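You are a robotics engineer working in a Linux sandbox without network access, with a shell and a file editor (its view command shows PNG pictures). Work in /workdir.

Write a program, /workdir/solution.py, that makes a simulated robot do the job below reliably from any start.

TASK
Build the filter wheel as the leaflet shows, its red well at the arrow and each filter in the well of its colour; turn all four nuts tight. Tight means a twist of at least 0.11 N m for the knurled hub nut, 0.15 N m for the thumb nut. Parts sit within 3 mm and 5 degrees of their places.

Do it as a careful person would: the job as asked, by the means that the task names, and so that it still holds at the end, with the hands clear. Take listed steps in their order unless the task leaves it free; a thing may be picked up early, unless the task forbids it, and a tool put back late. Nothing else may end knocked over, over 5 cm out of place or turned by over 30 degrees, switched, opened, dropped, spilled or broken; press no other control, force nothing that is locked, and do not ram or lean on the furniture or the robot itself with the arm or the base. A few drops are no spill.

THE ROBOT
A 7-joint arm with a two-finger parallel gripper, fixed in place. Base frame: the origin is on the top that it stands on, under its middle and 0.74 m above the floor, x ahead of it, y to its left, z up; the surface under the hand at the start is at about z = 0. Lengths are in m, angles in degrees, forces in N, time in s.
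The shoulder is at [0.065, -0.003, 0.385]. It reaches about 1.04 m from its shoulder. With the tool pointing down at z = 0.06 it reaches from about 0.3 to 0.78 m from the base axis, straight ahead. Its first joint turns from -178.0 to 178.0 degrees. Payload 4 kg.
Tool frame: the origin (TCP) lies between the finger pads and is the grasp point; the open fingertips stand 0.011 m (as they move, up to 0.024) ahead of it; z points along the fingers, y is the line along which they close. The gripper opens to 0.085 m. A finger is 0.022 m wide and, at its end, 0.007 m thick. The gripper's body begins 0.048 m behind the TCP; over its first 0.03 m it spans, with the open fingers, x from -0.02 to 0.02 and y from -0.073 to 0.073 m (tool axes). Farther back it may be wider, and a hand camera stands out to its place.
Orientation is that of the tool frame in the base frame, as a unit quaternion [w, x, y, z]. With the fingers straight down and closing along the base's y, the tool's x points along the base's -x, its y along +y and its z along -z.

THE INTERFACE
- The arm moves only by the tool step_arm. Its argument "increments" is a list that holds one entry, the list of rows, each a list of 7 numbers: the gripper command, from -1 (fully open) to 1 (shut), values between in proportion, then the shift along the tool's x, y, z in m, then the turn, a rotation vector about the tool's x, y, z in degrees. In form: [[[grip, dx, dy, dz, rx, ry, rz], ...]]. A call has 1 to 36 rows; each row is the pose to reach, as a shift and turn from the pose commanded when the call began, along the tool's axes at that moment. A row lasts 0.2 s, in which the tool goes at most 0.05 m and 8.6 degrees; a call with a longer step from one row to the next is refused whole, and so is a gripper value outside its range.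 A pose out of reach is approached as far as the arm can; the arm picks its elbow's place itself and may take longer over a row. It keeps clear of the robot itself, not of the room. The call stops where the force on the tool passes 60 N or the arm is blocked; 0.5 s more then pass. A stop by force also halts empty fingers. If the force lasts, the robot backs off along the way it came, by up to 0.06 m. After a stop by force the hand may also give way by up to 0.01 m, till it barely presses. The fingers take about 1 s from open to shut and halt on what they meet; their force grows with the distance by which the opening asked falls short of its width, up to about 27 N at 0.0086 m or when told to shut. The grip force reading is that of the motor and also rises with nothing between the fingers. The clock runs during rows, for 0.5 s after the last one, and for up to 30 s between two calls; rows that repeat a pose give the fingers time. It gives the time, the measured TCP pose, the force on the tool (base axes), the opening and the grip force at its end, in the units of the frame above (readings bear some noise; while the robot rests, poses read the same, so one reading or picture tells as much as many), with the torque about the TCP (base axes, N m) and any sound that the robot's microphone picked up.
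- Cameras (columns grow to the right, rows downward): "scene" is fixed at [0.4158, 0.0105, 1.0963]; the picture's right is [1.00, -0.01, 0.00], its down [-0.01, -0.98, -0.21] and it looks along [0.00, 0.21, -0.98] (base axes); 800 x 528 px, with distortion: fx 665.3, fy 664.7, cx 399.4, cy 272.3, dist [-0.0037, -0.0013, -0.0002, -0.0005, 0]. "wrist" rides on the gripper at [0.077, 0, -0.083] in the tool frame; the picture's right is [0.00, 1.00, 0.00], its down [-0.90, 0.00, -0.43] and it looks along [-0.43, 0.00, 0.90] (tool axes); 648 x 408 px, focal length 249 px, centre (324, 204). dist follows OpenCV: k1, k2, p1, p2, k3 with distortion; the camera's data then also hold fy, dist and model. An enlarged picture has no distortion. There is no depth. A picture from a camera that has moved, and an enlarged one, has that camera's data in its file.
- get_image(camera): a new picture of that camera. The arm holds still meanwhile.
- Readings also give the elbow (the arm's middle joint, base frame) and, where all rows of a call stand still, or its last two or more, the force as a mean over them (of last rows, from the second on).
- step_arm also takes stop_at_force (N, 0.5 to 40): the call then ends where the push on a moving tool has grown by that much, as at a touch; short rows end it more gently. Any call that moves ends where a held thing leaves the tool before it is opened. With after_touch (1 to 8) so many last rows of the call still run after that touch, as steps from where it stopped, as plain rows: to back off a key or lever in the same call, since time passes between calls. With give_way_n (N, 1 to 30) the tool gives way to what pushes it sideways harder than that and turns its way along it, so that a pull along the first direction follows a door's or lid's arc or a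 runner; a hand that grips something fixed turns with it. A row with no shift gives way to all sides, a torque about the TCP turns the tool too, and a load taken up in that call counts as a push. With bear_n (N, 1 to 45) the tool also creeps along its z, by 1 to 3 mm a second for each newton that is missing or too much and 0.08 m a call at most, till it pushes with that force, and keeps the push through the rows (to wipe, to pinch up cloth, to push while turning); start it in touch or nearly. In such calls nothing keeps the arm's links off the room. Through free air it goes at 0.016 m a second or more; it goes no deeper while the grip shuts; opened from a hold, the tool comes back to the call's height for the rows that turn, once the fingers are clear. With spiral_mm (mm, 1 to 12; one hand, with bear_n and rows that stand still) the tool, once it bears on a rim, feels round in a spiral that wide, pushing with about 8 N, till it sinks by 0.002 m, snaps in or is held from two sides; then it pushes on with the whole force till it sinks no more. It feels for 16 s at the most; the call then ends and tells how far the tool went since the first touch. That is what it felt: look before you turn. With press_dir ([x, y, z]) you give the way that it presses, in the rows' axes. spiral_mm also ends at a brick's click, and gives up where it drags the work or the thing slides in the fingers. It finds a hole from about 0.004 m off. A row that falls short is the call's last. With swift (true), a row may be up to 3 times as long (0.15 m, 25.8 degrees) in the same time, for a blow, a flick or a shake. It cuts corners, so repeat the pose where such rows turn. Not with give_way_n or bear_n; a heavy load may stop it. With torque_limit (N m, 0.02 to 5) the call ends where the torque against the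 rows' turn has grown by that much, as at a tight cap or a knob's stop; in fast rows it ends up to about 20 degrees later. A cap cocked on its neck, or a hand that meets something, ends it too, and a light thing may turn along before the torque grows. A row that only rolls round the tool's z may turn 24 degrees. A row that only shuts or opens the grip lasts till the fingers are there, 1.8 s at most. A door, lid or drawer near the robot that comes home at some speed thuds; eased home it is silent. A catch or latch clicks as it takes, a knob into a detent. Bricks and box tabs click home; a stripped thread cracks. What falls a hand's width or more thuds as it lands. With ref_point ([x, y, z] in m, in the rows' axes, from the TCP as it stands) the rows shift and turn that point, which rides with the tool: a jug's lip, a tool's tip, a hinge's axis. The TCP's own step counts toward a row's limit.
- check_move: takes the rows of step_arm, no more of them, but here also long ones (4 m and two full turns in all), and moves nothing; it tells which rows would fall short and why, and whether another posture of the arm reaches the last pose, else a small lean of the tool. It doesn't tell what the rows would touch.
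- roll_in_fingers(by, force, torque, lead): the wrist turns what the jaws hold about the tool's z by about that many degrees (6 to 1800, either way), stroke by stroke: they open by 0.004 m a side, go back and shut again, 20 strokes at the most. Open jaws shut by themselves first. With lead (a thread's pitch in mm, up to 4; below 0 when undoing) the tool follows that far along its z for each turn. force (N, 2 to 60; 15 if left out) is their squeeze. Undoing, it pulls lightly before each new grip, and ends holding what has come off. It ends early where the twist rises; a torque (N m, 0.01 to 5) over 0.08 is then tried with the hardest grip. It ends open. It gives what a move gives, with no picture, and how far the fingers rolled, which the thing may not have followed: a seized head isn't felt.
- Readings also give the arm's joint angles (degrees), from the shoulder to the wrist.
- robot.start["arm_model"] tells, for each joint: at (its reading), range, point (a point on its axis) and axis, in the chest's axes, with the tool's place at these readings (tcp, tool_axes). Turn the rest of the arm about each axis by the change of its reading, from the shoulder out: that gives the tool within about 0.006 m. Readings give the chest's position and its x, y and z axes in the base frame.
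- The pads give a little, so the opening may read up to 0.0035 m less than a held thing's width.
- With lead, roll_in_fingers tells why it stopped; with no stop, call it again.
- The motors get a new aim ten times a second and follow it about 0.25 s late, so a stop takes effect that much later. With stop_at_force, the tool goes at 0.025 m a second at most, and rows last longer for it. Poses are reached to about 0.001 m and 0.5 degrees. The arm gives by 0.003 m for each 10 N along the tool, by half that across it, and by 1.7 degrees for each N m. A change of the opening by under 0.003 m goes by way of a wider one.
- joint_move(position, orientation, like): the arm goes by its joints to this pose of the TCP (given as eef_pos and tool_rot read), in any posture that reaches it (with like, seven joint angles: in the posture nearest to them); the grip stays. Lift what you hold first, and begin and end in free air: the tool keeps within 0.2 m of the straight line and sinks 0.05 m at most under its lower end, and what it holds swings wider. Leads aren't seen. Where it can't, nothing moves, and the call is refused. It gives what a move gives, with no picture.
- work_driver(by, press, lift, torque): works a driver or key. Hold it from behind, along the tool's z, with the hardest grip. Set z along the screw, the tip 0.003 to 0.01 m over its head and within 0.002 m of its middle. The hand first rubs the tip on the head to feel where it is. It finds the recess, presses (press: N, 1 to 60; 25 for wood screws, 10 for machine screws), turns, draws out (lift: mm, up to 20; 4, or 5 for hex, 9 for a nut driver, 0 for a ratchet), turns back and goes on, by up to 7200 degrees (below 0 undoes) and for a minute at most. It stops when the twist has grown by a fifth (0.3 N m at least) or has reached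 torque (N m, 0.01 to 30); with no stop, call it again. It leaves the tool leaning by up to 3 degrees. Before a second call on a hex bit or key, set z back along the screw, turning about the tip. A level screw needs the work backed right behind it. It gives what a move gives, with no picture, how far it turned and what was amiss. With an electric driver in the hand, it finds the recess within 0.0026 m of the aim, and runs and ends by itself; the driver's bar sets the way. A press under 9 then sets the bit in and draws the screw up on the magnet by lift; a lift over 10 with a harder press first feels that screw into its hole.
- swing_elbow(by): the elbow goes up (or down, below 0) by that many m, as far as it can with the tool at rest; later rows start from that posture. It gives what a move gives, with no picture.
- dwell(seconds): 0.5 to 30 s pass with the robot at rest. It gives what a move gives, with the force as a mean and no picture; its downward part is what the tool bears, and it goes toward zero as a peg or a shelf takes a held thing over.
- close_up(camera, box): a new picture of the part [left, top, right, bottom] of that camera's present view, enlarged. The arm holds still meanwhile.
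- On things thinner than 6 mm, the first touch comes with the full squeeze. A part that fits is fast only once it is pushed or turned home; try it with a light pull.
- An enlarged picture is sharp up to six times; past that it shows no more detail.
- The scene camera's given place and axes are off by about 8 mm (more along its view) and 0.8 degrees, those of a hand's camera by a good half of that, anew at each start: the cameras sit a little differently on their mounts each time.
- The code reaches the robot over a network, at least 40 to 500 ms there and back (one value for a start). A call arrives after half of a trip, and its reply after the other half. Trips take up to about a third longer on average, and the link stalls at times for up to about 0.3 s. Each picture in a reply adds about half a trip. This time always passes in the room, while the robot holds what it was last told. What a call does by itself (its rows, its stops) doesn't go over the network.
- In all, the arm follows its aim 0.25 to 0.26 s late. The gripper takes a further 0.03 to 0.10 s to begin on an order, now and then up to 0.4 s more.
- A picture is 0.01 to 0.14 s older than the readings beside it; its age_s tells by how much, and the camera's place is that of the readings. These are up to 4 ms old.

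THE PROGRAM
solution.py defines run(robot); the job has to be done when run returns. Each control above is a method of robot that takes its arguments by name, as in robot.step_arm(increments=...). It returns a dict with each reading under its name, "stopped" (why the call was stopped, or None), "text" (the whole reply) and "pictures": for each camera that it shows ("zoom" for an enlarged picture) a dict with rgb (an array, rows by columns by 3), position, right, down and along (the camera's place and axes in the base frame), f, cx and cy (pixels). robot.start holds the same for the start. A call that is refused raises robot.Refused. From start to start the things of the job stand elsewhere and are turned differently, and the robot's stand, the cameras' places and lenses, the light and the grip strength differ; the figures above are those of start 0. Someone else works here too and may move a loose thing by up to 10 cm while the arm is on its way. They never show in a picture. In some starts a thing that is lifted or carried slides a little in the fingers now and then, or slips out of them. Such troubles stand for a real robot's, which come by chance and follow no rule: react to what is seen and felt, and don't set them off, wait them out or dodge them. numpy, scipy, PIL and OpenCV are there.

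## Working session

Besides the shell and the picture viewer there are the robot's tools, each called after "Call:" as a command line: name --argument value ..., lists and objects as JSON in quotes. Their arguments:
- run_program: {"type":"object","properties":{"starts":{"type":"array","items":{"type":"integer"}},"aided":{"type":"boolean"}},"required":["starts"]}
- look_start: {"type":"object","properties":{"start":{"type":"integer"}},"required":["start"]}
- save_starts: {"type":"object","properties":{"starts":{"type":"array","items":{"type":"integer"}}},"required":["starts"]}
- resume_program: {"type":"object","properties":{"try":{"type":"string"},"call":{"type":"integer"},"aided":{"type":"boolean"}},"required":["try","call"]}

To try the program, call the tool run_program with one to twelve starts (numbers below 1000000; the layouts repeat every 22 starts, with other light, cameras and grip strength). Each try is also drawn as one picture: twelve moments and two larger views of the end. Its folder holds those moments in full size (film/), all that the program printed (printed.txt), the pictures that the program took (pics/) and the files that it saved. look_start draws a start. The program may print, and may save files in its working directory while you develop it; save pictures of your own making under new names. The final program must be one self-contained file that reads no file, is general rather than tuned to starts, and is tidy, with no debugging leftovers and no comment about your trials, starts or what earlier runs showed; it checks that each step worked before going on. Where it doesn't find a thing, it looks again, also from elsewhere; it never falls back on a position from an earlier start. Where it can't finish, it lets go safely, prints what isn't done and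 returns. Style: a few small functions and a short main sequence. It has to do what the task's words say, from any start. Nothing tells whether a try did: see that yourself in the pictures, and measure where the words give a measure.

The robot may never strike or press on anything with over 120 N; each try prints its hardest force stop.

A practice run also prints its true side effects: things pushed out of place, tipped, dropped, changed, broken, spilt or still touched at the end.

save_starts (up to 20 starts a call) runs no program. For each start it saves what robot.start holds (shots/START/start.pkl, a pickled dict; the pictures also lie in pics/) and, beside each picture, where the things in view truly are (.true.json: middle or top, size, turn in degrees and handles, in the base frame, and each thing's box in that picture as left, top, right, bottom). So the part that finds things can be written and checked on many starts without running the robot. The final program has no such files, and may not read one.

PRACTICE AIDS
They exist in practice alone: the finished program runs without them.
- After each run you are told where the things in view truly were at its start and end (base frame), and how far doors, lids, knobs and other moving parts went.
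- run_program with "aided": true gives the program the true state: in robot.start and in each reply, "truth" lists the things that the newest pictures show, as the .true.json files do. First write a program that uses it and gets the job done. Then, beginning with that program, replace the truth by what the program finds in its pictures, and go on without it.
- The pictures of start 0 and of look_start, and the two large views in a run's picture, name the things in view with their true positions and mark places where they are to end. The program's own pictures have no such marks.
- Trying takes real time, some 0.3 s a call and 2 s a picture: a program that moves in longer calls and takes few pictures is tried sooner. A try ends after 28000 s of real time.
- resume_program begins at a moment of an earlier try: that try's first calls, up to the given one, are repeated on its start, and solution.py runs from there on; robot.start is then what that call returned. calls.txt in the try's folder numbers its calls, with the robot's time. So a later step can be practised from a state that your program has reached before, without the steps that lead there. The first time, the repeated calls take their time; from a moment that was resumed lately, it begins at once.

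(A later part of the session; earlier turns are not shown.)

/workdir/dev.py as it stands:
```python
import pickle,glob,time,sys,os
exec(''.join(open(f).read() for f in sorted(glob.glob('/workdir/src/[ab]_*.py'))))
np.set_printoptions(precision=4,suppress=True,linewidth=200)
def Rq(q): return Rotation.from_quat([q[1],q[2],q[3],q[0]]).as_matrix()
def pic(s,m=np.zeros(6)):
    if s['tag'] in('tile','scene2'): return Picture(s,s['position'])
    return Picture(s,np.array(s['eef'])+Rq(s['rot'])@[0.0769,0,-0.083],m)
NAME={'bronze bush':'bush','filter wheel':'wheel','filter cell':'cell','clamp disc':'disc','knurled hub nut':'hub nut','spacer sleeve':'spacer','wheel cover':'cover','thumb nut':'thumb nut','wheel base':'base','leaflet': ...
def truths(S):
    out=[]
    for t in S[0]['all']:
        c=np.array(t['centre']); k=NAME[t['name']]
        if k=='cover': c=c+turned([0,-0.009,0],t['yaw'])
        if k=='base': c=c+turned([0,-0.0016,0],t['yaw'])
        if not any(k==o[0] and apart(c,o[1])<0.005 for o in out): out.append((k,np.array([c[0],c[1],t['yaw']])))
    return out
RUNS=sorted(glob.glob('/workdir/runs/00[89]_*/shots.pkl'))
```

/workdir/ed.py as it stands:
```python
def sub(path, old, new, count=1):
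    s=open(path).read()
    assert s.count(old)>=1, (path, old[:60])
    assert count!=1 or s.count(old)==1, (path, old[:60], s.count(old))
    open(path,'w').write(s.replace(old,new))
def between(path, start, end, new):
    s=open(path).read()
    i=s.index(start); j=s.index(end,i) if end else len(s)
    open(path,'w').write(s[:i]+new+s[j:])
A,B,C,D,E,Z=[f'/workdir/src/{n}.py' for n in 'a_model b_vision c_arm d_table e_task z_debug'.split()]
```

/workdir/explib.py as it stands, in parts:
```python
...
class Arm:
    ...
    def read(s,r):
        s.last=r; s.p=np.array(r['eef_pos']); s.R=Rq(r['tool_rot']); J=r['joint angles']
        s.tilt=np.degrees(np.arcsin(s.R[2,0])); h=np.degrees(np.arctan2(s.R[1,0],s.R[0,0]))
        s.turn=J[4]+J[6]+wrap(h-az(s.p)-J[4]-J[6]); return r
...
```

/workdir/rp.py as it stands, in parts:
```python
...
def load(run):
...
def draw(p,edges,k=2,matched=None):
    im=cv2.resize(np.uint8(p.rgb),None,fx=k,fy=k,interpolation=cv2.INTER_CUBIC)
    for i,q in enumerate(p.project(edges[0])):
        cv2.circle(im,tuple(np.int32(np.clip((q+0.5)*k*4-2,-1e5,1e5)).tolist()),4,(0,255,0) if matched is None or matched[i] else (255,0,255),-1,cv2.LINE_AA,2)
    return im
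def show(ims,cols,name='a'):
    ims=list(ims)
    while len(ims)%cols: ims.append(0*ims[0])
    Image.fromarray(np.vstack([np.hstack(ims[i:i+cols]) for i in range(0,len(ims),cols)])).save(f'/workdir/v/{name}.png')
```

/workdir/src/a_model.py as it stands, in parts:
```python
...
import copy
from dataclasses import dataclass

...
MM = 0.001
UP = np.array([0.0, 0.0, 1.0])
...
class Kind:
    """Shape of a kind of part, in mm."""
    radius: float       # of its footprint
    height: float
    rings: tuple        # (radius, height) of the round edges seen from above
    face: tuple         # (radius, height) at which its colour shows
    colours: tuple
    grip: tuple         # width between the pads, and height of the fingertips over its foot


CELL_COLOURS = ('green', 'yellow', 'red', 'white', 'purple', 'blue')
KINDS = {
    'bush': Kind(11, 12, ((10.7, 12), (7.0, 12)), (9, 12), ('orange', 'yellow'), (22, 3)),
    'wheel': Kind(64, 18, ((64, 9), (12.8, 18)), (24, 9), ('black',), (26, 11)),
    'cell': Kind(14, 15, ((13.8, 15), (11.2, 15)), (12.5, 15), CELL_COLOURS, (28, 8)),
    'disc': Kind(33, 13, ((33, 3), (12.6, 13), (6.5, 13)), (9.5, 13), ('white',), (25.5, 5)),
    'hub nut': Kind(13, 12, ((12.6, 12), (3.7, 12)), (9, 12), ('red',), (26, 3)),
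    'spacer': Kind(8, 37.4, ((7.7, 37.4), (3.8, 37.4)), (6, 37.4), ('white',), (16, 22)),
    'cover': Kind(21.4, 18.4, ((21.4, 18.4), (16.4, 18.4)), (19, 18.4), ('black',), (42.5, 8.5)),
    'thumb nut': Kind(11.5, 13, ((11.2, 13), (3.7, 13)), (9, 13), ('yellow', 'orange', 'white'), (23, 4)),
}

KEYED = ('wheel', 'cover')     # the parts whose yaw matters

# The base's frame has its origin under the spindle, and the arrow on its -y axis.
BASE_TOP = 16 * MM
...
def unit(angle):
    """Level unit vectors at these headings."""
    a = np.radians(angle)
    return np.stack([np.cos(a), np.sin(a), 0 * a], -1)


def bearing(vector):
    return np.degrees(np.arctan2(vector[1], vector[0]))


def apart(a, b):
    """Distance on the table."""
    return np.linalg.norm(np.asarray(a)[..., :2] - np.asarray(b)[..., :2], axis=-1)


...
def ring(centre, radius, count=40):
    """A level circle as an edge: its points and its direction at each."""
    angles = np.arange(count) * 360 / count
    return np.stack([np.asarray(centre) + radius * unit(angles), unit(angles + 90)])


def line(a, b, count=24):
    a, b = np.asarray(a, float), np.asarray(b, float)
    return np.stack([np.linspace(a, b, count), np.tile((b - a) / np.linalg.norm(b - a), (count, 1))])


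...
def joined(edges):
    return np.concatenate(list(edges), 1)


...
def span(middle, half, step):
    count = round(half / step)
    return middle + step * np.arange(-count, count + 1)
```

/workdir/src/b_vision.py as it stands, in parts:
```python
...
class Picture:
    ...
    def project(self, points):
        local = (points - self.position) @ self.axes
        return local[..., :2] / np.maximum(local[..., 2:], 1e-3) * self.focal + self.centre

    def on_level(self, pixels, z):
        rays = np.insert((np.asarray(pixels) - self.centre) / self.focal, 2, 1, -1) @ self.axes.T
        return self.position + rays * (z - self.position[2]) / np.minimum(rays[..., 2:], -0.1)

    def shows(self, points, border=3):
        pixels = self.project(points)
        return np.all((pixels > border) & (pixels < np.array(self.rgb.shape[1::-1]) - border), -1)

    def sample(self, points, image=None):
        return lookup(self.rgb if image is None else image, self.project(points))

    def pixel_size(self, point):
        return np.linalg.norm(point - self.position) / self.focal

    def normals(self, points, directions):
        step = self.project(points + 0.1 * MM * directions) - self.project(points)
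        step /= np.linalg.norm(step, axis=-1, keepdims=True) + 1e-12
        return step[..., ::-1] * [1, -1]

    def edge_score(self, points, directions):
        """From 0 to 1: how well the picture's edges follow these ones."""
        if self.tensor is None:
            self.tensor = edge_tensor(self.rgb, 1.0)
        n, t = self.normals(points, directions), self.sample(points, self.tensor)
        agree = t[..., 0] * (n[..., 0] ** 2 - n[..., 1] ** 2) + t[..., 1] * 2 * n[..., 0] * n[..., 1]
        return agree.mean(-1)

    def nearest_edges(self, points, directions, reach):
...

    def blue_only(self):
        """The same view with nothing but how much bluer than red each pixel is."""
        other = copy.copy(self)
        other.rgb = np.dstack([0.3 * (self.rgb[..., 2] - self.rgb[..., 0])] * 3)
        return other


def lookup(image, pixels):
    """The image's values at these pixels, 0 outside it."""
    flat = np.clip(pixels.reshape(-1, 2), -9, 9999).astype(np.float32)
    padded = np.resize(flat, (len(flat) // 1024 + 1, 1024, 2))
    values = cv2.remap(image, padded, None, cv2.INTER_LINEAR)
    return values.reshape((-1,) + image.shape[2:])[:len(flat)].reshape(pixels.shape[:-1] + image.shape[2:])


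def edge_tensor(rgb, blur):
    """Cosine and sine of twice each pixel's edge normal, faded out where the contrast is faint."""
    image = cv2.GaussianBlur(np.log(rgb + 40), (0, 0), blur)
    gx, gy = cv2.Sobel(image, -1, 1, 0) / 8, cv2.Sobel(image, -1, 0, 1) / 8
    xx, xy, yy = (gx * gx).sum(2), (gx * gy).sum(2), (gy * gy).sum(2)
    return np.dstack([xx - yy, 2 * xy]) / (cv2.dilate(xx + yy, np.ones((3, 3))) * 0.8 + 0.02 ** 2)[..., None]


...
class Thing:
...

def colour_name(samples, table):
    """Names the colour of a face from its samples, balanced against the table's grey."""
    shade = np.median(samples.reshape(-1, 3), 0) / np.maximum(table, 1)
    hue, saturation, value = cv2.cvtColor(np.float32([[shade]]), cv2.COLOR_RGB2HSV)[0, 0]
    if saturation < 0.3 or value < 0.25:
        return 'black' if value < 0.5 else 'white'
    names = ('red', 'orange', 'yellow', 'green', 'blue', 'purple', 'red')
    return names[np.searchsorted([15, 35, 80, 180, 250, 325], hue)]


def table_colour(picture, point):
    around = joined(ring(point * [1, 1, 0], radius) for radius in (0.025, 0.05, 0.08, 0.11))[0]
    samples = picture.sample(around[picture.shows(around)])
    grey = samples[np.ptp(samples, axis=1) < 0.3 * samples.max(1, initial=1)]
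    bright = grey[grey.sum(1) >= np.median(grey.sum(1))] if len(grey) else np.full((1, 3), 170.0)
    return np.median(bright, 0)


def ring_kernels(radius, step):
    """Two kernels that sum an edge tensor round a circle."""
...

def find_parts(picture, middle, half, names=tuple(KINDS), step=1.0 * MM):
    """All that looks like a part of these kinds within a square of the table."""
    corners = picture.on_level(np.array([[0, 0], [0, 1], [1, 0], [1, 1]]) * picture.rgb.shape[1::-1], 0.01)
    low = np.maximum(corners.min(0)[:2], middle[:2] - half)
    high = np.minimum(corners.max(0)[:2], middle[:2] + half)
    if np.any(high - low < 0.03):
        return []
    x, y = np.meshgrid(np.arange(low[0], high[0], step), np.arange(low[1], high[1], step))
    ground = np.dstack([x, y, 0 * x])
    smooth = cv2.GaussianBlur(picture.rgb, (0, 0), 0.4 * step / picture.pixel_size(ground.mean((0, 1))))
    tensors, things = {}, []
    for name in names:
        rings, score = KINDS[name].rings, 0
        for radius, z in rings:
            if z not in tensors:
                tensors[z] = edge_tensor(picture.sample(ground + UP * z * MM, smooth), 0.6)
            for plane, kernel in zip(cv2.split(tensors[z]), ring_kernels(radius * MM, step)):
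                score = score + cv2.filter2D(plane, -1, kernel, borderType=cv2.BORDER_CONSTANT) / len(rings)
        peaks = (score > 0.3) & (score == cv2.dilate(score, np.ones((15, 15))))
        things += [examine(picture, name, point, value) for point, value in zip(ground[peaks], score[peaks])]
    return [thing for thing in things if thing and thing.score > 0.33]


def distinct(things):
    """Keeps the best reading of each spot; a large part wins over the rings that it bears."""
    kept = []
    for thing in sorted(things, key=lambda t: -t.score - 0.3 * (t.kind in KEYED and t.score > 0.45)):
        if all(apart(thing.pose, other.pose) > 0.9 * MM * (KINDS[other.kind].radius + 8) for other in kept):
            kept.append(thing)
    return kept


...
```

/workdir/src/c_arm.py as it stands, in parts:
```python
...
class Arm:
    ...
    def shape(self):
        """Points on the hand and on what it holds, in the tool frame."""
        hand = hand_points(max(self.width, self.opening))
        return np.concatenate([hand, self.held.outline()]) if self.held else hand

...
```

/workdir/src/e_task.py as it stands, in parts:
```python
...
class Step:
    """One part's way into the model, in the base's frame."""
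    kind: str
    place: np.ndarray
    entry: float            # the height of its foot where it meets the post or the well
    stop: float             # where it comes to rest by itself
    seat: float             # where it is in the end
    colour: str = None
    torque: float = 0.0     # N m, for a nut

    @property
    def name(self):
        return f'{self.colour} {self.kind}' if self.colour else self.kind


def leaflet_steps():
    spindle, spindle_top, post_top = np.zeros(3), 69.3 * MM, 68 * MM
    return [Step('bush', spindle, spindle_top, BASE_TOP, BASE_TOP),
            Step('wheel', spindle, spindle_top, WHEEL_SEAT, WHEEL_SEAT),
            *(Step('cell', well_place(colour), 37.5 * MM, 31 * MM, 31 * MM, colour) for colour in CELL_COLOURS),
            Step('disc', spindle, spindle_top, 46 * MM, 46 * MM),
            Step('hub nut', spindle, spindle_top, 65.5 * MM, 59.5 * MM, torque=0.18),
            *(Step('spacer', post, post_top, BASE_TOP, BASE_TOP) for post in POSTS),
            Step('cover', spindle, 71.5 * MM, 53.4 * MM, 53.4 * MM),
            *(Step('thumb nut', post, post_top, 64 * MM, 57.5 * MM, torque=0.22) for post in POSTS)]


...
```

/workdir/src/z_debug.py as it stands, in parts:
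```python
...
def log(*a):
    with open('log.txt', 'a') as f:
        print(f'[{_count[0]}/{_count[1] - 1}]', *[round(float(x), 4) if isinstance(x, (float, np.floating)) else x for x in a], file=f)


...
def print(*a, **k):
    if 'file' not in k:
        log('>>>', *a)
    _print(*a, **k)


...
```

View /workdir/v/a.png

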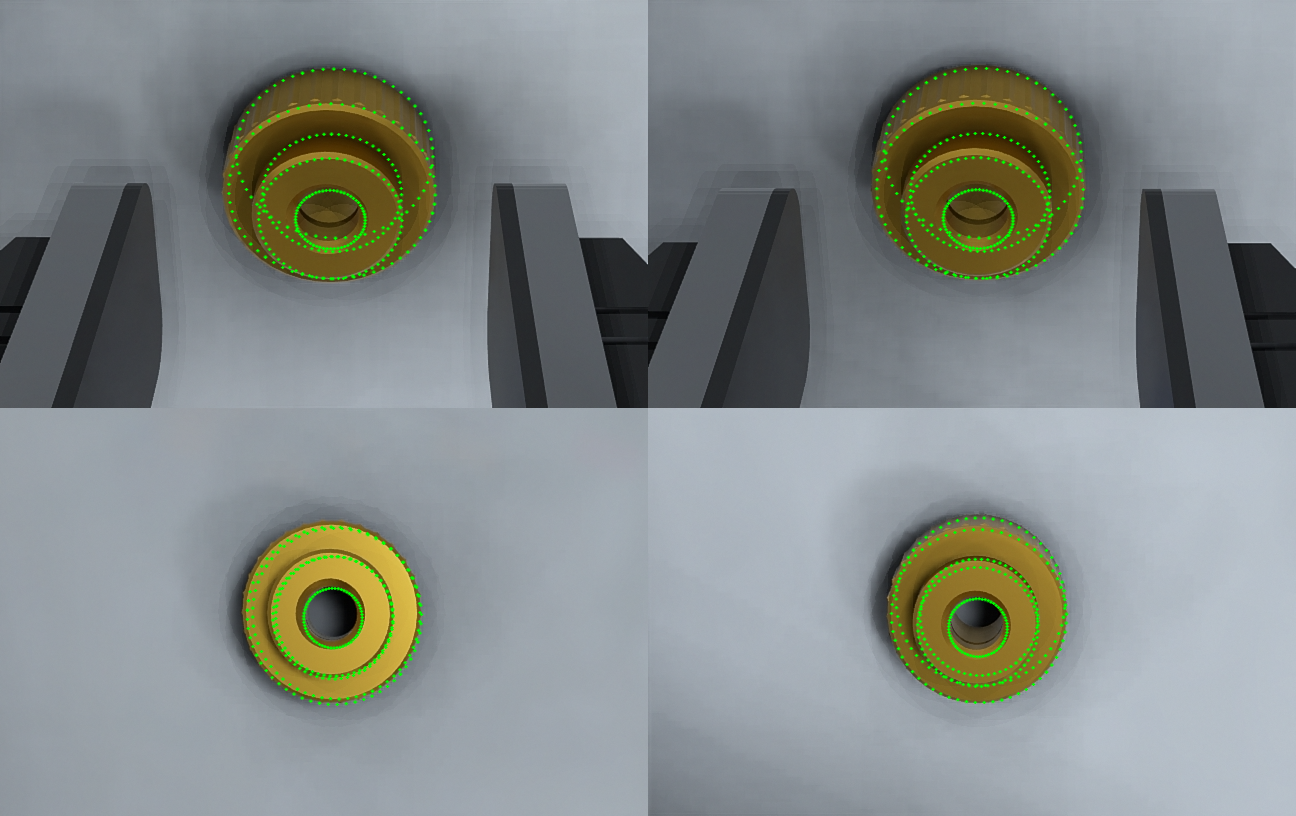

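```bash
cd /workdir && python3 - <<'E'
from ed import *
sub(A,"""    grip: tuple         # width between the pads, and height of the fingertips over its foot
""","""    grip: tuple         # width between the pads, and height of the fingertips over its foot
    body: tuple = ()    # (radius, bottom, top) of the cylinders of a part that can tumble, the widest first
    leans: tuple = ()   # how far from upright it can come to rest after a fall
""")
between(A,"KINDS = {","KEYED =",'''KINDS = {
    'bush': Kind(11, 12, ((10.7, 12), (7.0, 12)), (9, 12), ('orange', 'yellow'), (22, 3), ((10.8, 0, 12),), (90,)),
    'wheel': Kind(64, 18, ((64, 9), (12.8, 18)), (24, 9), ('black',), (26, 11)),
    'cell': Kind(14, 15, ((13.8, 15), (11.2, 15)), (12.5, 15), CELL_COLOURS, (28, 8), ((13.9, 0, 15),), (90,)),
    'disc': Kind(33, 13, ((33, 3), (12.6, 13), (6.5, 13)), (9.5, 13), ('white',), (25.5, 5)),
    'hub nut': Kind(13, 12, ((12.6, 12), (3.7, 12)), (9, 12), ('red',), (26, 3),
                    ((12.7, 4, 12), (8, 0, 4)), (40, 90, 180)),
    'spacer': Kind(8, 37.4, ((7.7, 37.4), (3.8, 37.4)), (6, 37.4), ('white',), (16, 22), ((7.8, 0, 37.4),), (90,)),
    'cover': Kind(21.4, 18.4, ((21.4, 18.4), (16.4, 18.4)), (19, 18.4), ('black',), (42.5, 8.5)),
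    'thumb nut': Kind(11.5, 13, ((11.2, 13), (3.7, 13)), (9, 13), ('yellow', 'orange', 'white'), (23, 4),
                      ((11.3, 5, 13), (7.8, 0, 5)), (55, 90, 180)),
}

''')
sub(B,'''    def edge_score(self, points, directions):
        """From 0 to 1: how well the picture's edges follow these ones."""
        if self.tensor is None:
            self.tensor = edge_tensor(self.rgb, 1.0)
        n, t = self.normals(points, directions), self.sample(points, self.tensor)
        agree = t[..., 0] * (n[..., 0] ** 2 - n[..., 1] ** 2) + t[..., 1] * 2 * n[..., 0] * n[..., 1]
        return agree.mean(-1)
''','''    def agreement(self, points, directions, shift=0):
        """Up to 1 for each point: how well an edge of the picture, so many pixels away, follows its direction."""
        if self.tensor is None:
            self.tensor = edge_tensor(self.rgb, 1.0)
        n, t = self.normals(points, directions), lookup(self.tensor, self.project(points) + shift)
        return t[..., 0] * (n[..., 0] ** 2 - n[..., 1] ** 2) + t[..., 1] * 2 * n[..., 0] * n[..., 1]

    def edge_score(self, points, directions):
        return self.agreement(points, directions).mean(-1)
''')
sub(B,'''    def blue_only(self):''','''    def patch(self, point, size, count=160):
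        """A square of the view round a point, with pixels of this size there."""
        other, scale = copy.copy(self), self.pixel_size(point) / size
        corner = self.project(point) * scale - count / 2
        other.rgb = cv2.warpAffine(cv2.GaussianBlur(self.rgb, (0, 0), 0.4 / scale), np.c_[scale * np.eye(2), -corner],
                                   (count, count), borderMode=cv2.BORDER_REPLICATE)
        other.focal, other.centre, other.tensor = self.focal * scale, self.centre * scale - corner, None
        return other

    def blue_only(self):''')
sub(B,'''    colour: str
    score: float

''','''    colour: str
    score: float
    lean: float = 0.0   # of its axis from upright, toward the yaw
    floor: float = 0.0  # the height of what it rests on

    @property
    def foot(self):
        return np.r_[self.pose[:2], self.floor]

    @property
    def middle(self):
        """Of the widest cylinder of a part that can tumble."""
        radius, *ends = body_of(self.kind).T
        lean = np.radians(self.lean)
        return self.foot + UP * np.max(radius * np.sin(lean) - np.array(ends) * np.cos(lean))

''')
sub(B,'''def find_parts(picture, middle, half, names=tuple(KINDS), step=1.0 * MM):
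    """All that looks like a part of these kinds within a square of the table."""
    corners = picture.on_level(np.array([[0, 0], [0, 1], [1, 0], [1, 1]]) * picture.rgb.shape[1::-1], 0.01)
    low = np.maximum(corners.min(0)[:2], middle[:2] - half)
    high = np.minimum(corners.max(0)[:2], middle[:2] + half)
    if np.any(high - low < 0.03):
        return []
    x, y = np.meshgrid(np.arange(low[0], high[0], step), np.arange(low[1], high[1], step))
    ground = np.dstack([x, y, 0 * x])
    smooth = cv2.GaussianBlur(picture.rgb, (0, 0), 0.4 * step / picture.pixel_size(ground.mean((0, 1))))
    tensors, things = {}, []
    for name in names:
        rings, score = KINDS[name].rings, 0
        for radius, z in rings:
            if z not in tensors:
                tensors[z] = edge_tensor(picture.sample(ground + UP * z * MM, smooth), 0.6)
            for plane, kernel in zip(cv2.split(tensors[z]), ring_kernels(radius * MM, step)):
''','''def ground_grid(picture, middle, half):
    """Points 1 mm apart on what the picture shows of a square of the table."""
    corners = picture.on_level(np.array([[0, 0], [0, 1], [1, 0], [1, 1]]) * picture.rgb.shape[1::-1], 0.01)
    low = np.maximum(corners.min(0)[:2], middle[:2] - half)
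    high = np.maximum(np.minimum(corners.max(0)[:2], middle[:2] + half), low + 0.03)
    x, y = np.meshgrid(np.arange(low[0], high[0], MM), np.arange(low[1], high[1], MM))
    return np.dstack([x, y, 0 * x])


def edges_from_above(picture, grid):
    """The edge tensor of the picture as laid on a level grid."""
    smooth = cv2.GaussianBlur(picture.rgb, (0, 0), 0.4 * MM / picture.pixel_size(grid.mean((0, 1))))
    return edge_tensor(picture.sample(grid, smooth), 0.6)


def find_parts(picture, middle, half):
    """All that looks like an upright part within a square of the table."""
    ground, tensors, things = ground_grid(picture, middle, half), {}, []
    for name, kind in KINDS.items():
        rings, score = kind.rings, 0
        for radius, z in rings:
            if z not in tensors:
                tensors[z] = edges_from_above(picture, ground + UP * z * MM)
            for plane, kernel in zip(cv2.split(tensors[z]), ring_kernels(radius * MM, MM)):
''')
sub(B,'''def distinct(things):''','''def body_of(kind):
    """The part's cylinders, with their ends counted from the middle of the widest."""
    body = np.array(KINDS[kind].body) * MM
    return body - body[0, 1:].mean() * np.array([0, 1, 1])


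def body_edges(thing, eye):
    """The edges that a round part shows to an eye however it lies, and the length that each point stands for."""
    body, bore, gap = body_of(thing.kind), KINDS[thing.kind].rings[-1][0] * MM, 1.2 * MM
    axes = Rotation.from_euler('yz', [thing.lean, thing.pose[2]], degrees=True).as_matrix()
    view = (eye - thing.middle) @ axes / np.linalg.norm(eye - thing.middle)
    rims = [(radius, z) for radius, *ends in [*body, (bore, body[:, 1].min(), body[:, 2].max())] for z in ends]
    flanks = [(radius * unit(bearing(view) + side), low, high) for radius, low, high in body for side in (-90, 90)]
    points, directions = joined([ring(UP * z, radius, round(2 * np.pi * radius / gap)) for radius, z in rims]
                                + [line(at + UP * low, at + UP * high, round((high - low) / gap)) for at, low, high in flanks])
    rays = points[:, None, None] + np.array([0.7, 1.5, 3, 6, 10, 15])[:, None, None] * MM * view
    shown = ~np.any((apart(rays, UP) < body[:, 0] - 1e-5) & (rays[..., 2] > body[:, 1]) & (rays[..., 2] < body[:, 2]), (1, 2))
    lengths = np.linalg.norm(np.cross(directions[shown], view), axis=1)
    return points[shown] @ axes.T + thing.middle, directions[shown] @ axes.T, lengths


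def match_body(picture, guess, yaws, reach, step):
    """The best pose near a guess for a round part with its lean, and how much of the picture's edges that explains."""
    shifts = np.stack(np.meshgrid(span(0, reach, step), span(0, reach, step), 0), -1).reshape(-1, 3)
    moves = picture.project(guess.middle + shifts) - picture.project(guess.middle)
    matches = []
    for yaw in yaws:
        thing = replace(guess, pose=np.r_[guess.pose[:2], yaw])
        points, directions, lengths = body_edges(thing, picture.position)
        scores = picture.agreement(points, directions, moves[:, None]) @ lengths / lengths.sum()
        matches.append(((scores.max() - 0.3) * lengths.sum(),
                        replace(thing, pose=thing.pose + shifts[scores.argmax()], score=scores.max())))
    return max(matches, key=lambda match: match[0])


def resting_poses(picture, guess, leans):
    """For each of these leans, the evidence for it and the part as it would then lie."""
    coarse, fine = picture.patch(guess.middle, 0.7 * MM), picture.patch(guess.middle, 0.45 * MM)
    matches = []
    for lean in leans:
        half = 180 * (lean % 180 > 0)
        _, thing = match_body(coarse, replace(guess, lean=lean), span(0, half, 10), 9 * MM, MM)
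        matches.append(match_body(fine, thing, span(thing.pose[2], half / 20, 1.5), 1.2 * MM, 0.3 * MM))
    return matches


def busy_spots(picture, middle, half):
    """Places of the table with a small cluster of edges, the clearest first."""
    ground = ground_grid(picture, middle, half)
    busy = np.linalg.norm(edges_from_above(picture, ground + UP * 10 * MM), axis=2) * picture.shows(ground, 12)
    cluster = cv2.GaussianBlur(busy, (0, 0), 9) - 0.7 * cv2.GaussianBlur(busy, (0, 0), 22)
    peaks = (cluster > 0.08) & (cluster == cv2.dilate(cluster, np.ones((21, 21))))
    return ground[peaks][np.argsort(-cluster[peaks])]


def lying_part(picture, guess):
    """The part of the guess's kind that lies on its side about there, or None."""
    kind = KINDS[guess.kind]
    _, thing = max(resting_poses(picture, guess, [lean for lean in kind.leans if lean < 180]), key=lambda match: match[0])
    thing.colour = colour_name(picture.sample(ring(thing.middle, 3 * MM)[0]), table_colour(picture, thing.foot))
    return thing if thing.score > 0.33 and thing.colour in kind.colours else None


def distinct(things):''')
sub(A,"from dataclasses import dataclass","from dataclasses import dataclass, replace")
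E
cat > l1.py <<'E'
exec(open('/workdir/rp.py').read())
ims=[]
for run,idx in (('016_start102',(224,225,226)),('016_start105',(178,))):
    P=load(run)
    for i in idx:
        p=P(i); mid=p.on_level(p.centre,0)
        t0=time.time(); spots=busy_spots(p,mid,0.25); print(run,i,len(spots),time.time()-t0)
        for s in spots[:8]:
            t0=time.time(); g=Thing('thumb nut',s,None,0)
            ms=resting_poses(p,g,(0,55,90,180))
            print('  ',s,[(m[1].lean,round(m[0],1),round(m[1].score,2)) for m in ms],round(time.time()-t0,2))
            t=lying_part(p,g)
            if t:
                print('     ',t); q=p.patch(t.middle,0.15*MM,320); ims.append(draw(q,body_edges(t,p.position),1))
show(ims,4)
E
python3 l1.py
```

```text
016_start102 224 28 0.18439984321594238
   [0.3441 0.3249 0.    ] [(0, np.float64(-17.5), np.float64(0.14)), (55, np.float64(-14.0), np.float64(0.18)), (90, np.float64(32.0), np.float64(0.57)), (180, np.float64(-29.2), np.float64(0.13))] 0.71
      Thing(kind='thumb nut', pose=array([  0.3434,   0.3317, 177.5   ]), colour='white', score=np.float64(0.5722336832211328), lean=90, floor=0.0)
   [0.3491 0.2639 0.    ] [(0, np.float64(-3.3), np.float64(0.27)), (55, np.float64(4.9), np.float64(0.34)), (90, np.float64(29.1), np.float64(0.55)), (180, np.float64(-0.4), np.float64(0.3))] 0.97
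   [0.2721 0.3379 0.    ] [(0, np.float64(29.7), np.float64(0.58)), (55, np.float64(20.7), np.float64(0.47)), (90, np.float64(18.2), np.float64(0.46)), (180, np.float64(-1.6), np.float64(0.29))] 0.68
      Thing(kind='thumb nut', pose=array([  0.2637,   0.3392, -61.5   ]), colour='yellow', score=np.float64(0.47083405672285145), lean=55, floor=0.0)
   [0.2101 0.0389 0.    ] [(0, np.float64(-14.7), np.float64(0.17)), (55, np.float64(1.7), np.float64(0.31)), (90, np.float64(-12.8), np.float64(0.18)), (180, np.float64(-28.6), np.float64(0.09))] 0.7
   [0.0661 0.2439 0.    ] [(0, np.float64(-24.9), np.float64(0.08)), (55, np.float64(-12.3), np.float64(0.19)), (90, np.float64(-20.2), np.float64(0.13)), (180, np.float64(-25.9), np.float64(0.11))] 0.72
   [0.0861 0.1569 0.    ] [(0, np.float64(-20.2), np.float64(0.12)), (55, np.float64(-9.6), np.float64(0.21)), (90, np.float64(-5.6), np.float64(0.25)), (180, np.float64(-28.6), np.float64(0.09))] 0.75
   [0.4481 0.2159 0.    ] [(0, np.float64(-16.3), np.float64(0.16)), (55, np.float64(2.0), np.float64(0.32)), (90, np.float64(0.8), np.float64(0.31)), (180, np.float64(-18.1), np.float64(0.19))] 0.74
   [0.3951 0.2799 0.    ] [(0, np.float64(-12.1), np.float64(0.19)), (55, np.float64(1.9), np.float64(0.32)), (90, np.float64(0.9), np.float64(0.31)), (180, np.float64(-30.0), np.float64(0.13))] 0.81
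016_start102 225 9 0.0916898250579834
   [0.3495 0.2656 0.    ] [(0, np.float64(-5.0), np.float64(0.25)), (55, np.float64(-1.4), np.float64(0.29)), (90, np.float64(10.7), np.float64(0.39)), (180, np.float64(11.1), np.float64(0.36))] 0.85
   [0.2675 0.3366 0.    ] [(0, np.float64(15.9), np.float64(0.45)), (55, np.float64(17.3), np.float64(0.46)), (90, np.float64(22.5), np.float64(0.51)), (180, np.float64(8.0), np.float64(0.35))] 0.9
      Thing(kind='thumb nut', pose=array([ 0.2615,  0.3393, -8.5   ]), colour='yellow', score=np.float64(0.507159158435395), lean=90, floor=0.0)
   [0.3445 0.2906 0.    ] [(0, np.float64(-16.5), np.float64(0.15)), (55, np.float64(-6.4), np.float64(0.24)), (90, np.float64(19.6), np.float64(0.46)), (180, np.float64(-33.2), np.float64(0.11))] 0.8
   [0.3725 0.2046 0.    ] [(0, np.float64(-25.3), np.float64(0.07)), (55, np.float64(-17.3), np.float64(0.14)), (90, np.float64(-14.7), np.float64(0.16)), (180, np.float64(-43.5), np.float64(0.05))] 0.78
   [0.2605 0.2176 0.    ] [(0, np.float64(-26.0), np.float64(0.06)), (55, np.float64(-25.9), np.float64(0.06)), (90, np.float64(-25.0), np.float64(0.05)), (180, np.float64(-41.9), np.float64(0.06))] 0.66
   [0.4175 0.2166 0.    ] [(0, np.float64(-23.3), np.float64(0.08)), (55, np.float64(-11.0), np.float64(0.2)), (90, np.float64(-5.1), np.float64(0.25)), (180, np.float64(-34.8), np.float64(0.1))] 0.64
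   [0.2275 0.3036 0.    ] [(0, np.float64(-31.9), np.float64(0.01)), (55, np.float64(-25.8), np.float64(0.05)), (90, np.float64(-29.8), np.float64(0.03)), (180, np.float64(-50.4), np.float64(0.01))] 0.7
   [0.2355 0.2576 0.    ] [(0, np.float64(-31.1), np.float64(0.01)), (55, np.float64(-26.4), np.float64(0.05)), (90, np.float64(-29.2), np.float64(0.03)), (180, np.float64(-51.3), np.float64(0.01))] 0.61
016_start102 226 11 0.27983546257019043
   [0.344  0.3353 0.    ] [(0, np.float64(-22.0), np.float64(0.1)), (55, np.float64(-14.4), np.float64(0.17)), (90, np.float64(9.7), np.float64(0.38)), (180, np.float64(-34.8), np.float64(0.1))] 0.67
   [0.347  0.2643 0.    ] [(0, np.float64(-7.2), np.float64(0.23)), (55, np.float64(-1.8), np.float64(0.28)), (90, np.float64(27.8), np.float64(0.53)), (180, np.float64(-12.1), np.float64(0.23))] 1.0
   [0.263  0.3393 0.    ] [(0, np.float64(30.4), np.float64(0.58)), (55, np.float64(29.1), np.float64(0.54)), (90, np.float64(37.6), np.float64(0.61)), (180, np.float64(27.0), np.float64(0.46))] 0.85
      Thing(kind='thumb nut', pose=array([  0.261 ,   0.3393, 170.    ]), colour='yellow', score=np.float64(0.6053582106346815), lean=90, floor=0.0)
   [0.093  0.2283 0.    ] [(0, np.float64(-20.1), np.float64(0.13)), (55, np.float64(-7.7), np.float64(0.23)), (90, np.float64(-26.3), np.float64(0.07)), (180, np.float64(-34.5), np.float64(0.09))] 0.91
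   [0.399  0.2753 0.    ] [(0, np.float64(-9.8), np.float64(0.21)), (55, np.float64(4.2), np.float64(0.34)), (90, np.float64(4.6), np.float64(0.34)), (180, np.float64(-18.8), np.float64(0.19))] 0.72
      Thing(kind='thumb nut', pose=array([ 0.4042,  0.2687, 59.    ]), colour='white', score=np.float64(0.3385590114992842), lean=90, floor=0.0)
   [0.431  0.2123 0.    ] [(0, np.float64(-13.6), np.float64(0.18)), (55, np.float64(-9.2), np.float64(0.22)), (90, np.float64(1.3), np.float64(0.31)), (180, np.float64(-25.7), np.float64(0.15))] 0.69
   [0.38   0.3083 0.    ] [(0, np.float64(-11.8), np.float64(0.19)), (55, np.float64(-10.0), np.float64(0.21)), (90, np.float64(-2.8), np.float64(0.27)), (180, np.float64(-36.1), np.float64(0.09))] 0.65
   [0.449  0.2413 0.    ] [(0, np.float64(-4.4), np.float64(0.26)), (55, np.float64(6.1), np.float64(0.36)), (90, np.float64(13.3), np.float64(0.43)), (180, np.float64(-9.9), np.float64(0.24))] 0.87
016_start105 178 31 0.1918776035308838
   [0.5027 0.2345 0.    ] [(0, np.float64(-16.4), np.float64(0.16)), (55, np.float64(-8.0), np.float64(0.24)), (90, np.float64(-16.8), np.float64(0.14)), (180, np.float64(-17.6), np.float64(0.18))] 0.68
   [0.6487 0.2835 0.    ] [(0, np.float64(3.2), np.float64(0.33)), (55, np.float64(11.7), np.float64(0.4)), (90, np.float64(24.0), np.float64(0.49)), (180, np.float64(-7.2), np.float64(0.25))] 0.72
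      Thing(kind='thumb nut', pose=array([   0.6457,    0.2832, -173.    ]), colour='yellow', score=np.float64(0.49161293248714716), lean=90, floor=0.0)
   [0.5067 0.0055 0.    ] [(0, np.float64(-14.5), np.float64(0.17)), (55, np.float64(-0.6), np.float64(0.29)), (90, np.float64(-2.0), np.float64(0.28)), (180, np.float64(-19.3), np.float64(0.17))] 0.91
   [0.5107 0.0875 0.    ] [(0, np.float64(-34.6), np.float64(-0.0)), (55, np.float64(-8.5), np.float64(0.22)), (90, np.float64(35.8), np.float64(0.61)), (180, np.float64(-38.5), np.float64(0.04))] 0.8
      Thing(kind='thumb nut', pose=array([  0.5167,   0.0859, -82.5   ]), colour='white', score=np.float64(0.6054903722305637), lean=90, floor=0.0)
   [0.6537 0.1225 0.    ] [(0, np.float64(-27.8), np.float64(0.04)), (55, np.float64(-21.7), np.float64(0.09)), (90, np.float64(-27.4), np.float64(0.05)), (180, np.float64(-44.2), np.float64(0.04))] 0.69
   [0.4747 0.1605 0.    ] [(0, np.float64(-16.0), np.float64(0.16)), (55, np.float64(-2.0), np.float64(0.28)), (90, np.float64(5.7), np.float64(0.35)), (180, np.float64(-17.7), np.float64(0.17))] 0.66
   [0.3987 0.0875 0.    ] [(0, np.float64(-16.4), np.float64(0.15)), (55, np.float64(-0.5), np.float64(0.3)), (90, np.float64(8.8), np.float64(0.38)), (180, np.float64(-10.8), np.float64(0.22))] 0.7
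   [0.3987 0.3105 0.    ] [(0, np.float64(-22.3), np.float64(0.1)), (55, np.float64(7.5), np.float64(0.36)), (90, np.float64(-5.5), np.float64(0.25)), (180, np.float64(-28.4), np.float64(0.08))] 0.77
      Thing(kind='thumb nut', pose=array([ 0.3985,  0.3171, 80.    ]), colour='white', score=np.float64(0.36373553886730053), lean=55, floor=0.0)
```

View /workdir/v/a.png

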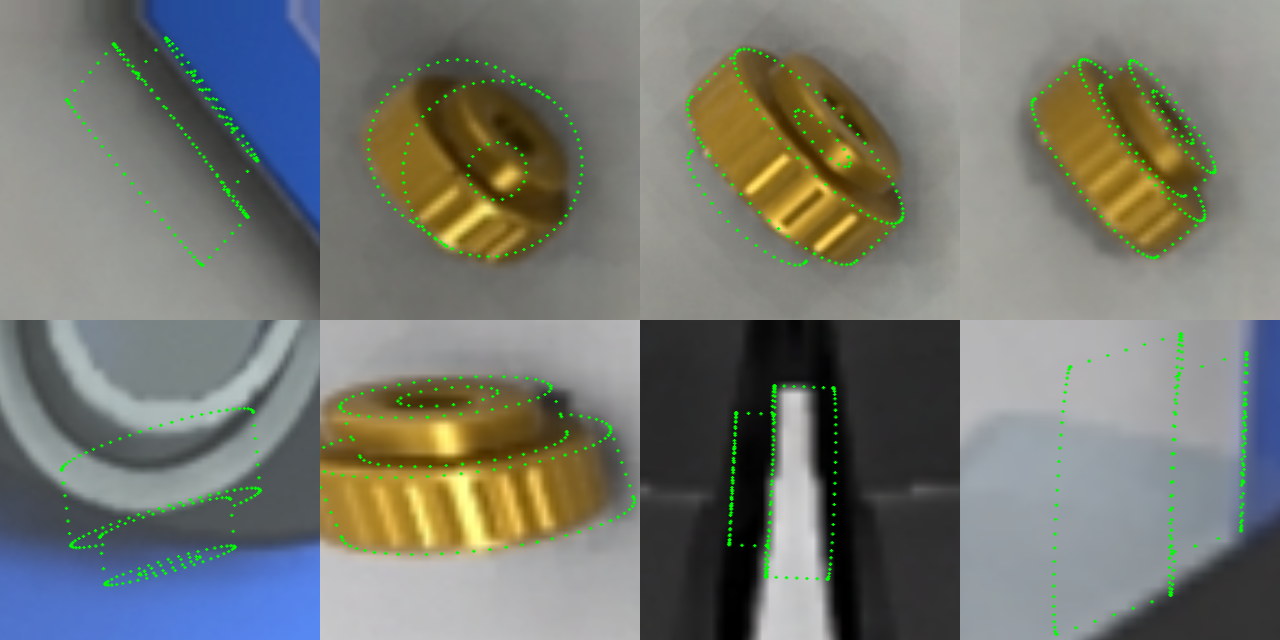

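```bash
cd /workdir && python3 - <<'E'
from ed import *
between(B,"def colour_name(samples, table):","def table_colour",'''def colour_names(rgb, table):
    """Names the colour of each pixel, balanced against the table's grey."""
    hue, saturation, value = cv2.split(cv2.cvtColor(np.float32(rgb / np.maximum(table, 1)), cv2.COLOR_RGB2HSV))
    hues = np.array(['red', 'orange', 'yellow', 'green', 'blue', 'purple', 'red'])
    return np.where((saturation < 0.3) | (value < 0.25), np.where(value < 0.5, 'black', 'white'),
                    hues[np.searchsorted([15, 35, 80, 180, 250, 325], hue)])


def colour_name(samples, table):
    return str(colour_names(np.median(samples, 0)[None, None], table)[0, 0])


''')
between(B,"def body_of(kind):","def distinct(things):",'''def body_of(kind):
    """The part's cylinders, with their ends counted from the middle of the widest."""
    body = np.array(KINDS[kind].body) * MM
    return body - body[0, 1:].mean() * np.array([0, 1, 1])


def body_edges(thing, eye, gap=1.2 * MM):
    """The edges that a round part shows to an eye, however it lies."""
    body, bore = body_of(thing.kind), KINDS[thing.kind].rings[-1][0] * MM
    view = (eye - thing.middle) @ thing.axes / np.linalg.norm(eye - thing.middle)
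    rims = [(radius, z) for radius, *ends in [*body, (bore, body[:, 1].min(), body[:, 2].max())] for z in ends]
    flanks = [(radius * unit(bearing(view) + side), low, high) for radius, low, high in body for side in (-90, 90)]
    edges = joined([ring(UP * z, radius, round(2 * np.pi * radius / gap)) for radius, z in rims]
                   + [line(at + UP * low, at + UP * high, round((high - low) / gap)) for at, low, high in flanks])
    rays = edges[0, :, None, None] + np.array([0.7, 1.5, 3, 6, 10, 15])[:, None, None] * MM * view
    hidden = np.any((apart(rays, UP) < body[:, 0] - 1e-5) & (rays[..., 2] > body[:, 1]) & (rays[..., 2] < body[:, 2]), (1, 2))
    points, directions = edges[:, ~hidden & (np.abs(edges[1] @ view) < 0.87)] @ thing.axes.T
    return points + thing.middle, directions


def body_pixels(picture, thing):
    """Every ninth of the pixels that a round part covers."""
    mask = np.zeros(picture.rgb.shape[:2], np.uint8)
    for radius, *ends in body_of(thing.kind):
        rims = joined(ring(UP * z, radius, 24) for z in ends)[0] @ thing.axes.T + thing.middle
        cv2.fillConvexPoly(mask, cv2.convexHull(np.int32(picture.project(rims) * 16)), 1, shift=4)
    return np.argwhere(mask[::3, ::3].T) * 3.0


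def tint(rgb, table, colours):
    """For each pixel: 1 where it has one of these colours, -1 where not, 0 where that can't be told from the table."""
    names = colour_names(rgb, table)
    if colours == ('white',):
        return np.float32(np.isin(names, ('white', 'black'))) - 1
    return np.float32(np.where(names == 'white', -1.0 * (rgb.max(2) < 250), 2.0 * np.isin(names, colours) - 1))


def match_body(picture, colouring, guess, yaws, reach, step):
    """The best pose near a guess for a round part with its lean, and how much speaks for it in edges and colour."""
    shifts = np.stack(np.meshgrid(span(0, reach, step), span(0, reach, step), 0), -1).reshape(-1, 3)
    moves = (picture.project(guess.middle + shifts) - picture.project(guess.middle))[:, None]
    area, matches = (3 * picture.pixel_size(guess.middle) / MM) ** 2, []
    for yaw in yaws:
        thing = replace(guess, pose=np.r_[guess.pose[:2], yaw])
        agreement = picture.agreement(*body_edges(thing, picture.position), moves)
        colour = lookup(colouring, body_pixels(picture, thing) + moves)
        evidence = (agreement - 0.3).sum(1) + 0.2 * area * colour.sum(1)
        best = evidence.argmax()
        score = agreement[best].mean() + 0.2 * colour[best].mean()
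        matches.append((evidence[best], replace(thing, pose=thing.pose + shifts[best], score=score)))
    return max(matches, key=lambda match: match[0])


def resting_poses(picture, guess, leans):
    """For each of these leans, the evidence for it and the part as it would then lie."""
    table = table_colour(picture, guess.foot)
    colours = (guess.colour,) if guess.kind == 'cell' else KINDS[guess.kind].colours
    coarse, fine = [(view, cv2.GaussianBlur(tint(view.rgb, table, colours), (0, 0), 1))
                    for view in (picture.patch(guess.middle, size * MM) for size in (0.7, 0.45))]
    matches = []
    for lean in leans:
        half = 180 * (lean % 180 > 0)
        _, thing = match_body(*coarse, replace(guess, lean=lean), span(0, half, 10), 9 * MM, MM)
        matches.append(match_body(*fine, thing, span(thing.pose[2], half / 20, 1.5), 1.2 * MM, 0.3 * MM))
    return matches


def likely_spots(picture, middle, half, colours):
    """Places of the table with a small patch of these colours, or for white a cluster of edges; the clearest first."""
    grid = ground_grid(picture, middle, half) + UP * 10 * MM
    marks = tint(picture.sample(grid), table_colour(picture, grid.mean((0, 1))), colours)
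    if colours == ('white',):
        marks = marks + np.linalg.norm(edges_from_above(picture, grid), axis=2)
    marks = np.maximum(marks, 0) * picture.shows(grid)
    cluster = cv2.GaussianBlur(marks, (0, 0), 9) - 0.7 * cv2.GaussianBlur(marks, (0, 0), 22)
    peaks = (cluster > 0.08) & (cluster == cv2.dilate(cluster, np.ones((21, 21))))
    return grid[peaks][np.argsort(-cluster[peaks])] * [1, 1, 0]


''')
sub(B,'''    @property
    def middle(self):''','''    @property
    def axes(self):
        return Rotation.from_euler('yz', [self.lean, self.pose[2]], degrees=True).as_matrix()

    @property
    def middle(self):''')
E
cat > l1.py <<'E'
exec(open('/workdir/rp.py').read())
ims=[]
for run,idx in (('016_start102',(224,225,226)),('016_start105',(178,))):
    P=load(run)
    for i in idx:
        p=P(i); mid=p.on_level(p.centre,0)
        t0=time.time(); spots=likely_spots(p,mid,0.25,KINDS['thumb nut'].colours); print(run,i,len(spots),time.time()-t0)
        for s in spots[:8]:
            t0=time.time(); g=Thing('thumb nut',s,None,0,90)
            ms=resting_poses(p,g,(0,55,90,180))
            print('  ',s,[(m[1].lean,round(float(m[0]),1),round(float(m[1].score),2)) for m in ms],round(time.time()-t0,2))
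            t=max(ms,key=lambda m:m[0])[1]
            q=p.patch(t.middle,0.15*MM,320); ims.append(draw(q,body_edges(t,p.position),1))
show(ims,4)
E
python3 l1.py
```

```text
016_start102 224 1 0.17322707176208496
   [0.2611 0.3399 0.    ] [(0, 130.4, 0.7), (55, 131.1, 0.62), (90, 152.4, 0.68), (180, 126.9, 0.49)] 1.12
016_start102 225 1 0.08795356750488281
   [0.2615 0.3396 0.    ] [(0, 123.6, 0.57), (55, 123.5, 0.6), (90, 159.4, 0.71), (180, 124.6, 0.48)] 1.14
016_start102 226 1 0.20786428451538086
   [0.262  0.3393 0.    ] [(0, 92.3, 0.67), (55, 97.9, 0.65), (90, 131.4, 0.81), (180, 95.7, 0.56)] 1.1
016_start105 178 1 0.1635289192199707
   [0.6457 0.2875 0.    ] [(0, 154.1, 0.39), (55, 180.6, 0.52), (90, 226.3, 0.73), (180, 171.9, 0.42)] 1.42
```

View /workdir/v/a.png

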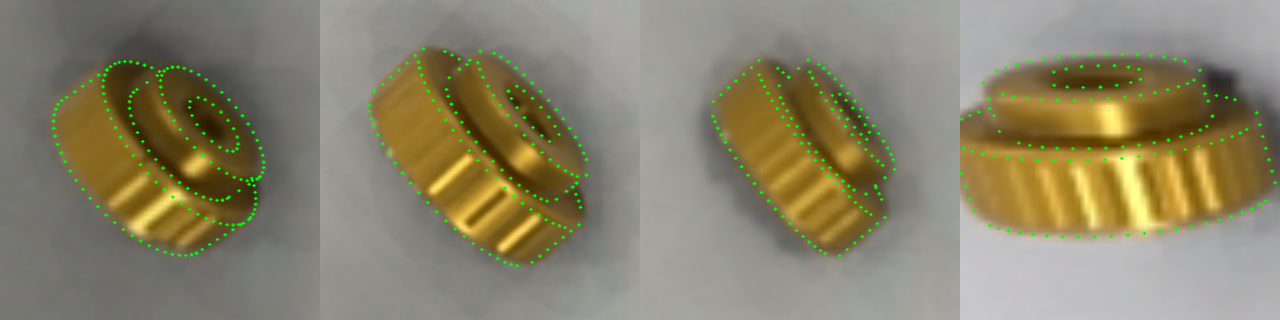

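```bash
cd /workdir && cat > l2.py <<'E'
exec(open('/workdir/rp.py').read())
from collections import defaultdict
rows=defaultdict(list)
runs=sys.argv[1:]
for run in runs:
    P=load(run)
    for l in open(P.d+'/log.txt'):
        m=re.match(r'\[\d+/(\d+)\] located (bush|cell|hub nut|spacer|thumb nut) (\w+) \[.*?\] \[(.*?)\]',l)
        if not m: continue
        i,kind,col,v=int(m[1]),m[2],m[3],np.array([float(x) for x in m[4].split()])
        p=P(i); g=Thing(kind,v*[1e-3,1e-3,0],col,0)
        ms=resting_poses(p,g,(0,)+KINDS[kind].leans)
        ev=[m[0] for m in ms]; b=int(np.argmax(ev))
        print(run[-3:],i,kind,col,'lean',ms[b][1].lean,'margin',round(float(ev[b]-np.sort(ev)[-2]),1),[(round(float(m[0])),round(float(m[1].score),2)) for m in ms],flush=True)
E
(python3 l2.py 016_start102 016_start103 016_start104 016_start105 016_start106 > l2a.txt &  python3 l2.py 016_start107 016_start108 016_start109 016_start111 016_start113 016_start114 > l2b.txt; wait); cat l2a.txt l2b.txt | python3 -c "
import sys,re,collections,numpy as np
d=collections.defaultdict(list)
for l in sys.stdin:
    m=re.match(r'(\d+) (\d+) (.*) lean (\d+) margin ([\d.]+)',l); k=m[3] if 'white' in m[3] else m[3].rsplit(' ',1)[0]
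    d[k,m[4]].append((float(m[5]),m[1],m[2]))
for k in sorted(d): print(k,len(d[k]),'median',np.median([x[0] for x in d[k]]),sorted(d[k])[:5])
"; grep -h "lean 180\|lean [1-9]" l2a.txt l2b.txt | cut -c1-40 | awk '{printf "%s/%s:%s ", $1,$2,$7}'
```

```text
('bush', '0') 12 median 71.65 [(65.4, '109', '16'), (69.3, '106', '29'), (70.2, '114', '17'), (70.3, '107', '16'), (70.4, '102', '17')]
('cell', '0') 76 median 145.15 [(104.4, '105', '71'), (104.4, '105', '76'), (105.0, '105', '66'), (124.4, '108', '31'), (125.6, '111', '60')]
('cell white', '0') 16 median 99.65 [(85.0, '109', '83'), (96.0, '103', '72'), (97.1, '109', '75'), (97.8, '104', '62'), (98.5, '108', '60')]
('hub nut', '0') 12 median 29.45 [(22.3, '107', '87'), (24.5, '105', '115'), (26.7, '111', '87'), (27.6, '106', '103'), (28.1, '113', '84')]
('spacer white', '0') 36 median 28.4 [(14.5, '103', '158'), (17.4, '107', '108'), (20.3, '114', '107'), (21.5, '104', '110'), (22.3, '113', '105')]
('thumb nut', '0') 45 median 26.1 [(8.2, '111', '140'), (13.8, '107', '122'), (20.0, '109', '147'), (21.0, '109', '162'), (21.4, '105', '174')]
('thumb nut', '180') 48 median 17.5 [(13.7, '109', '176'), (14.3, '107', '133'), (14.8, '109', '233'), (15.3, '108', '184'), (15.8, '114', '182')]
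102/164:180 102/172:180 102/180:180 102/190:180 102/195:180 102/200:180 102/210:180 102/220:180 107/129:180 107/133:180 107/143:180 107/148:180 108/162:180 108/166:180 108/174:180 108/184:180 108/194:180 108/199:180 108/205:180 108/210:180 108/215:180 108/225:180 108/235:180 108/240:180 109/176:180 109/184:180 109/194:180 109/202:180 109/208:180 109/218:180 109/223:180 109/228:180 109/233:180 109/241:180 109/249:180 109/259:180 114/164:180 114/174:180 114/182:180 114/187:180 114/197:180 114/207:180 114/215:180 114/220:180 114/228:180 114/234:180 114/242:180 114/252:180 
```

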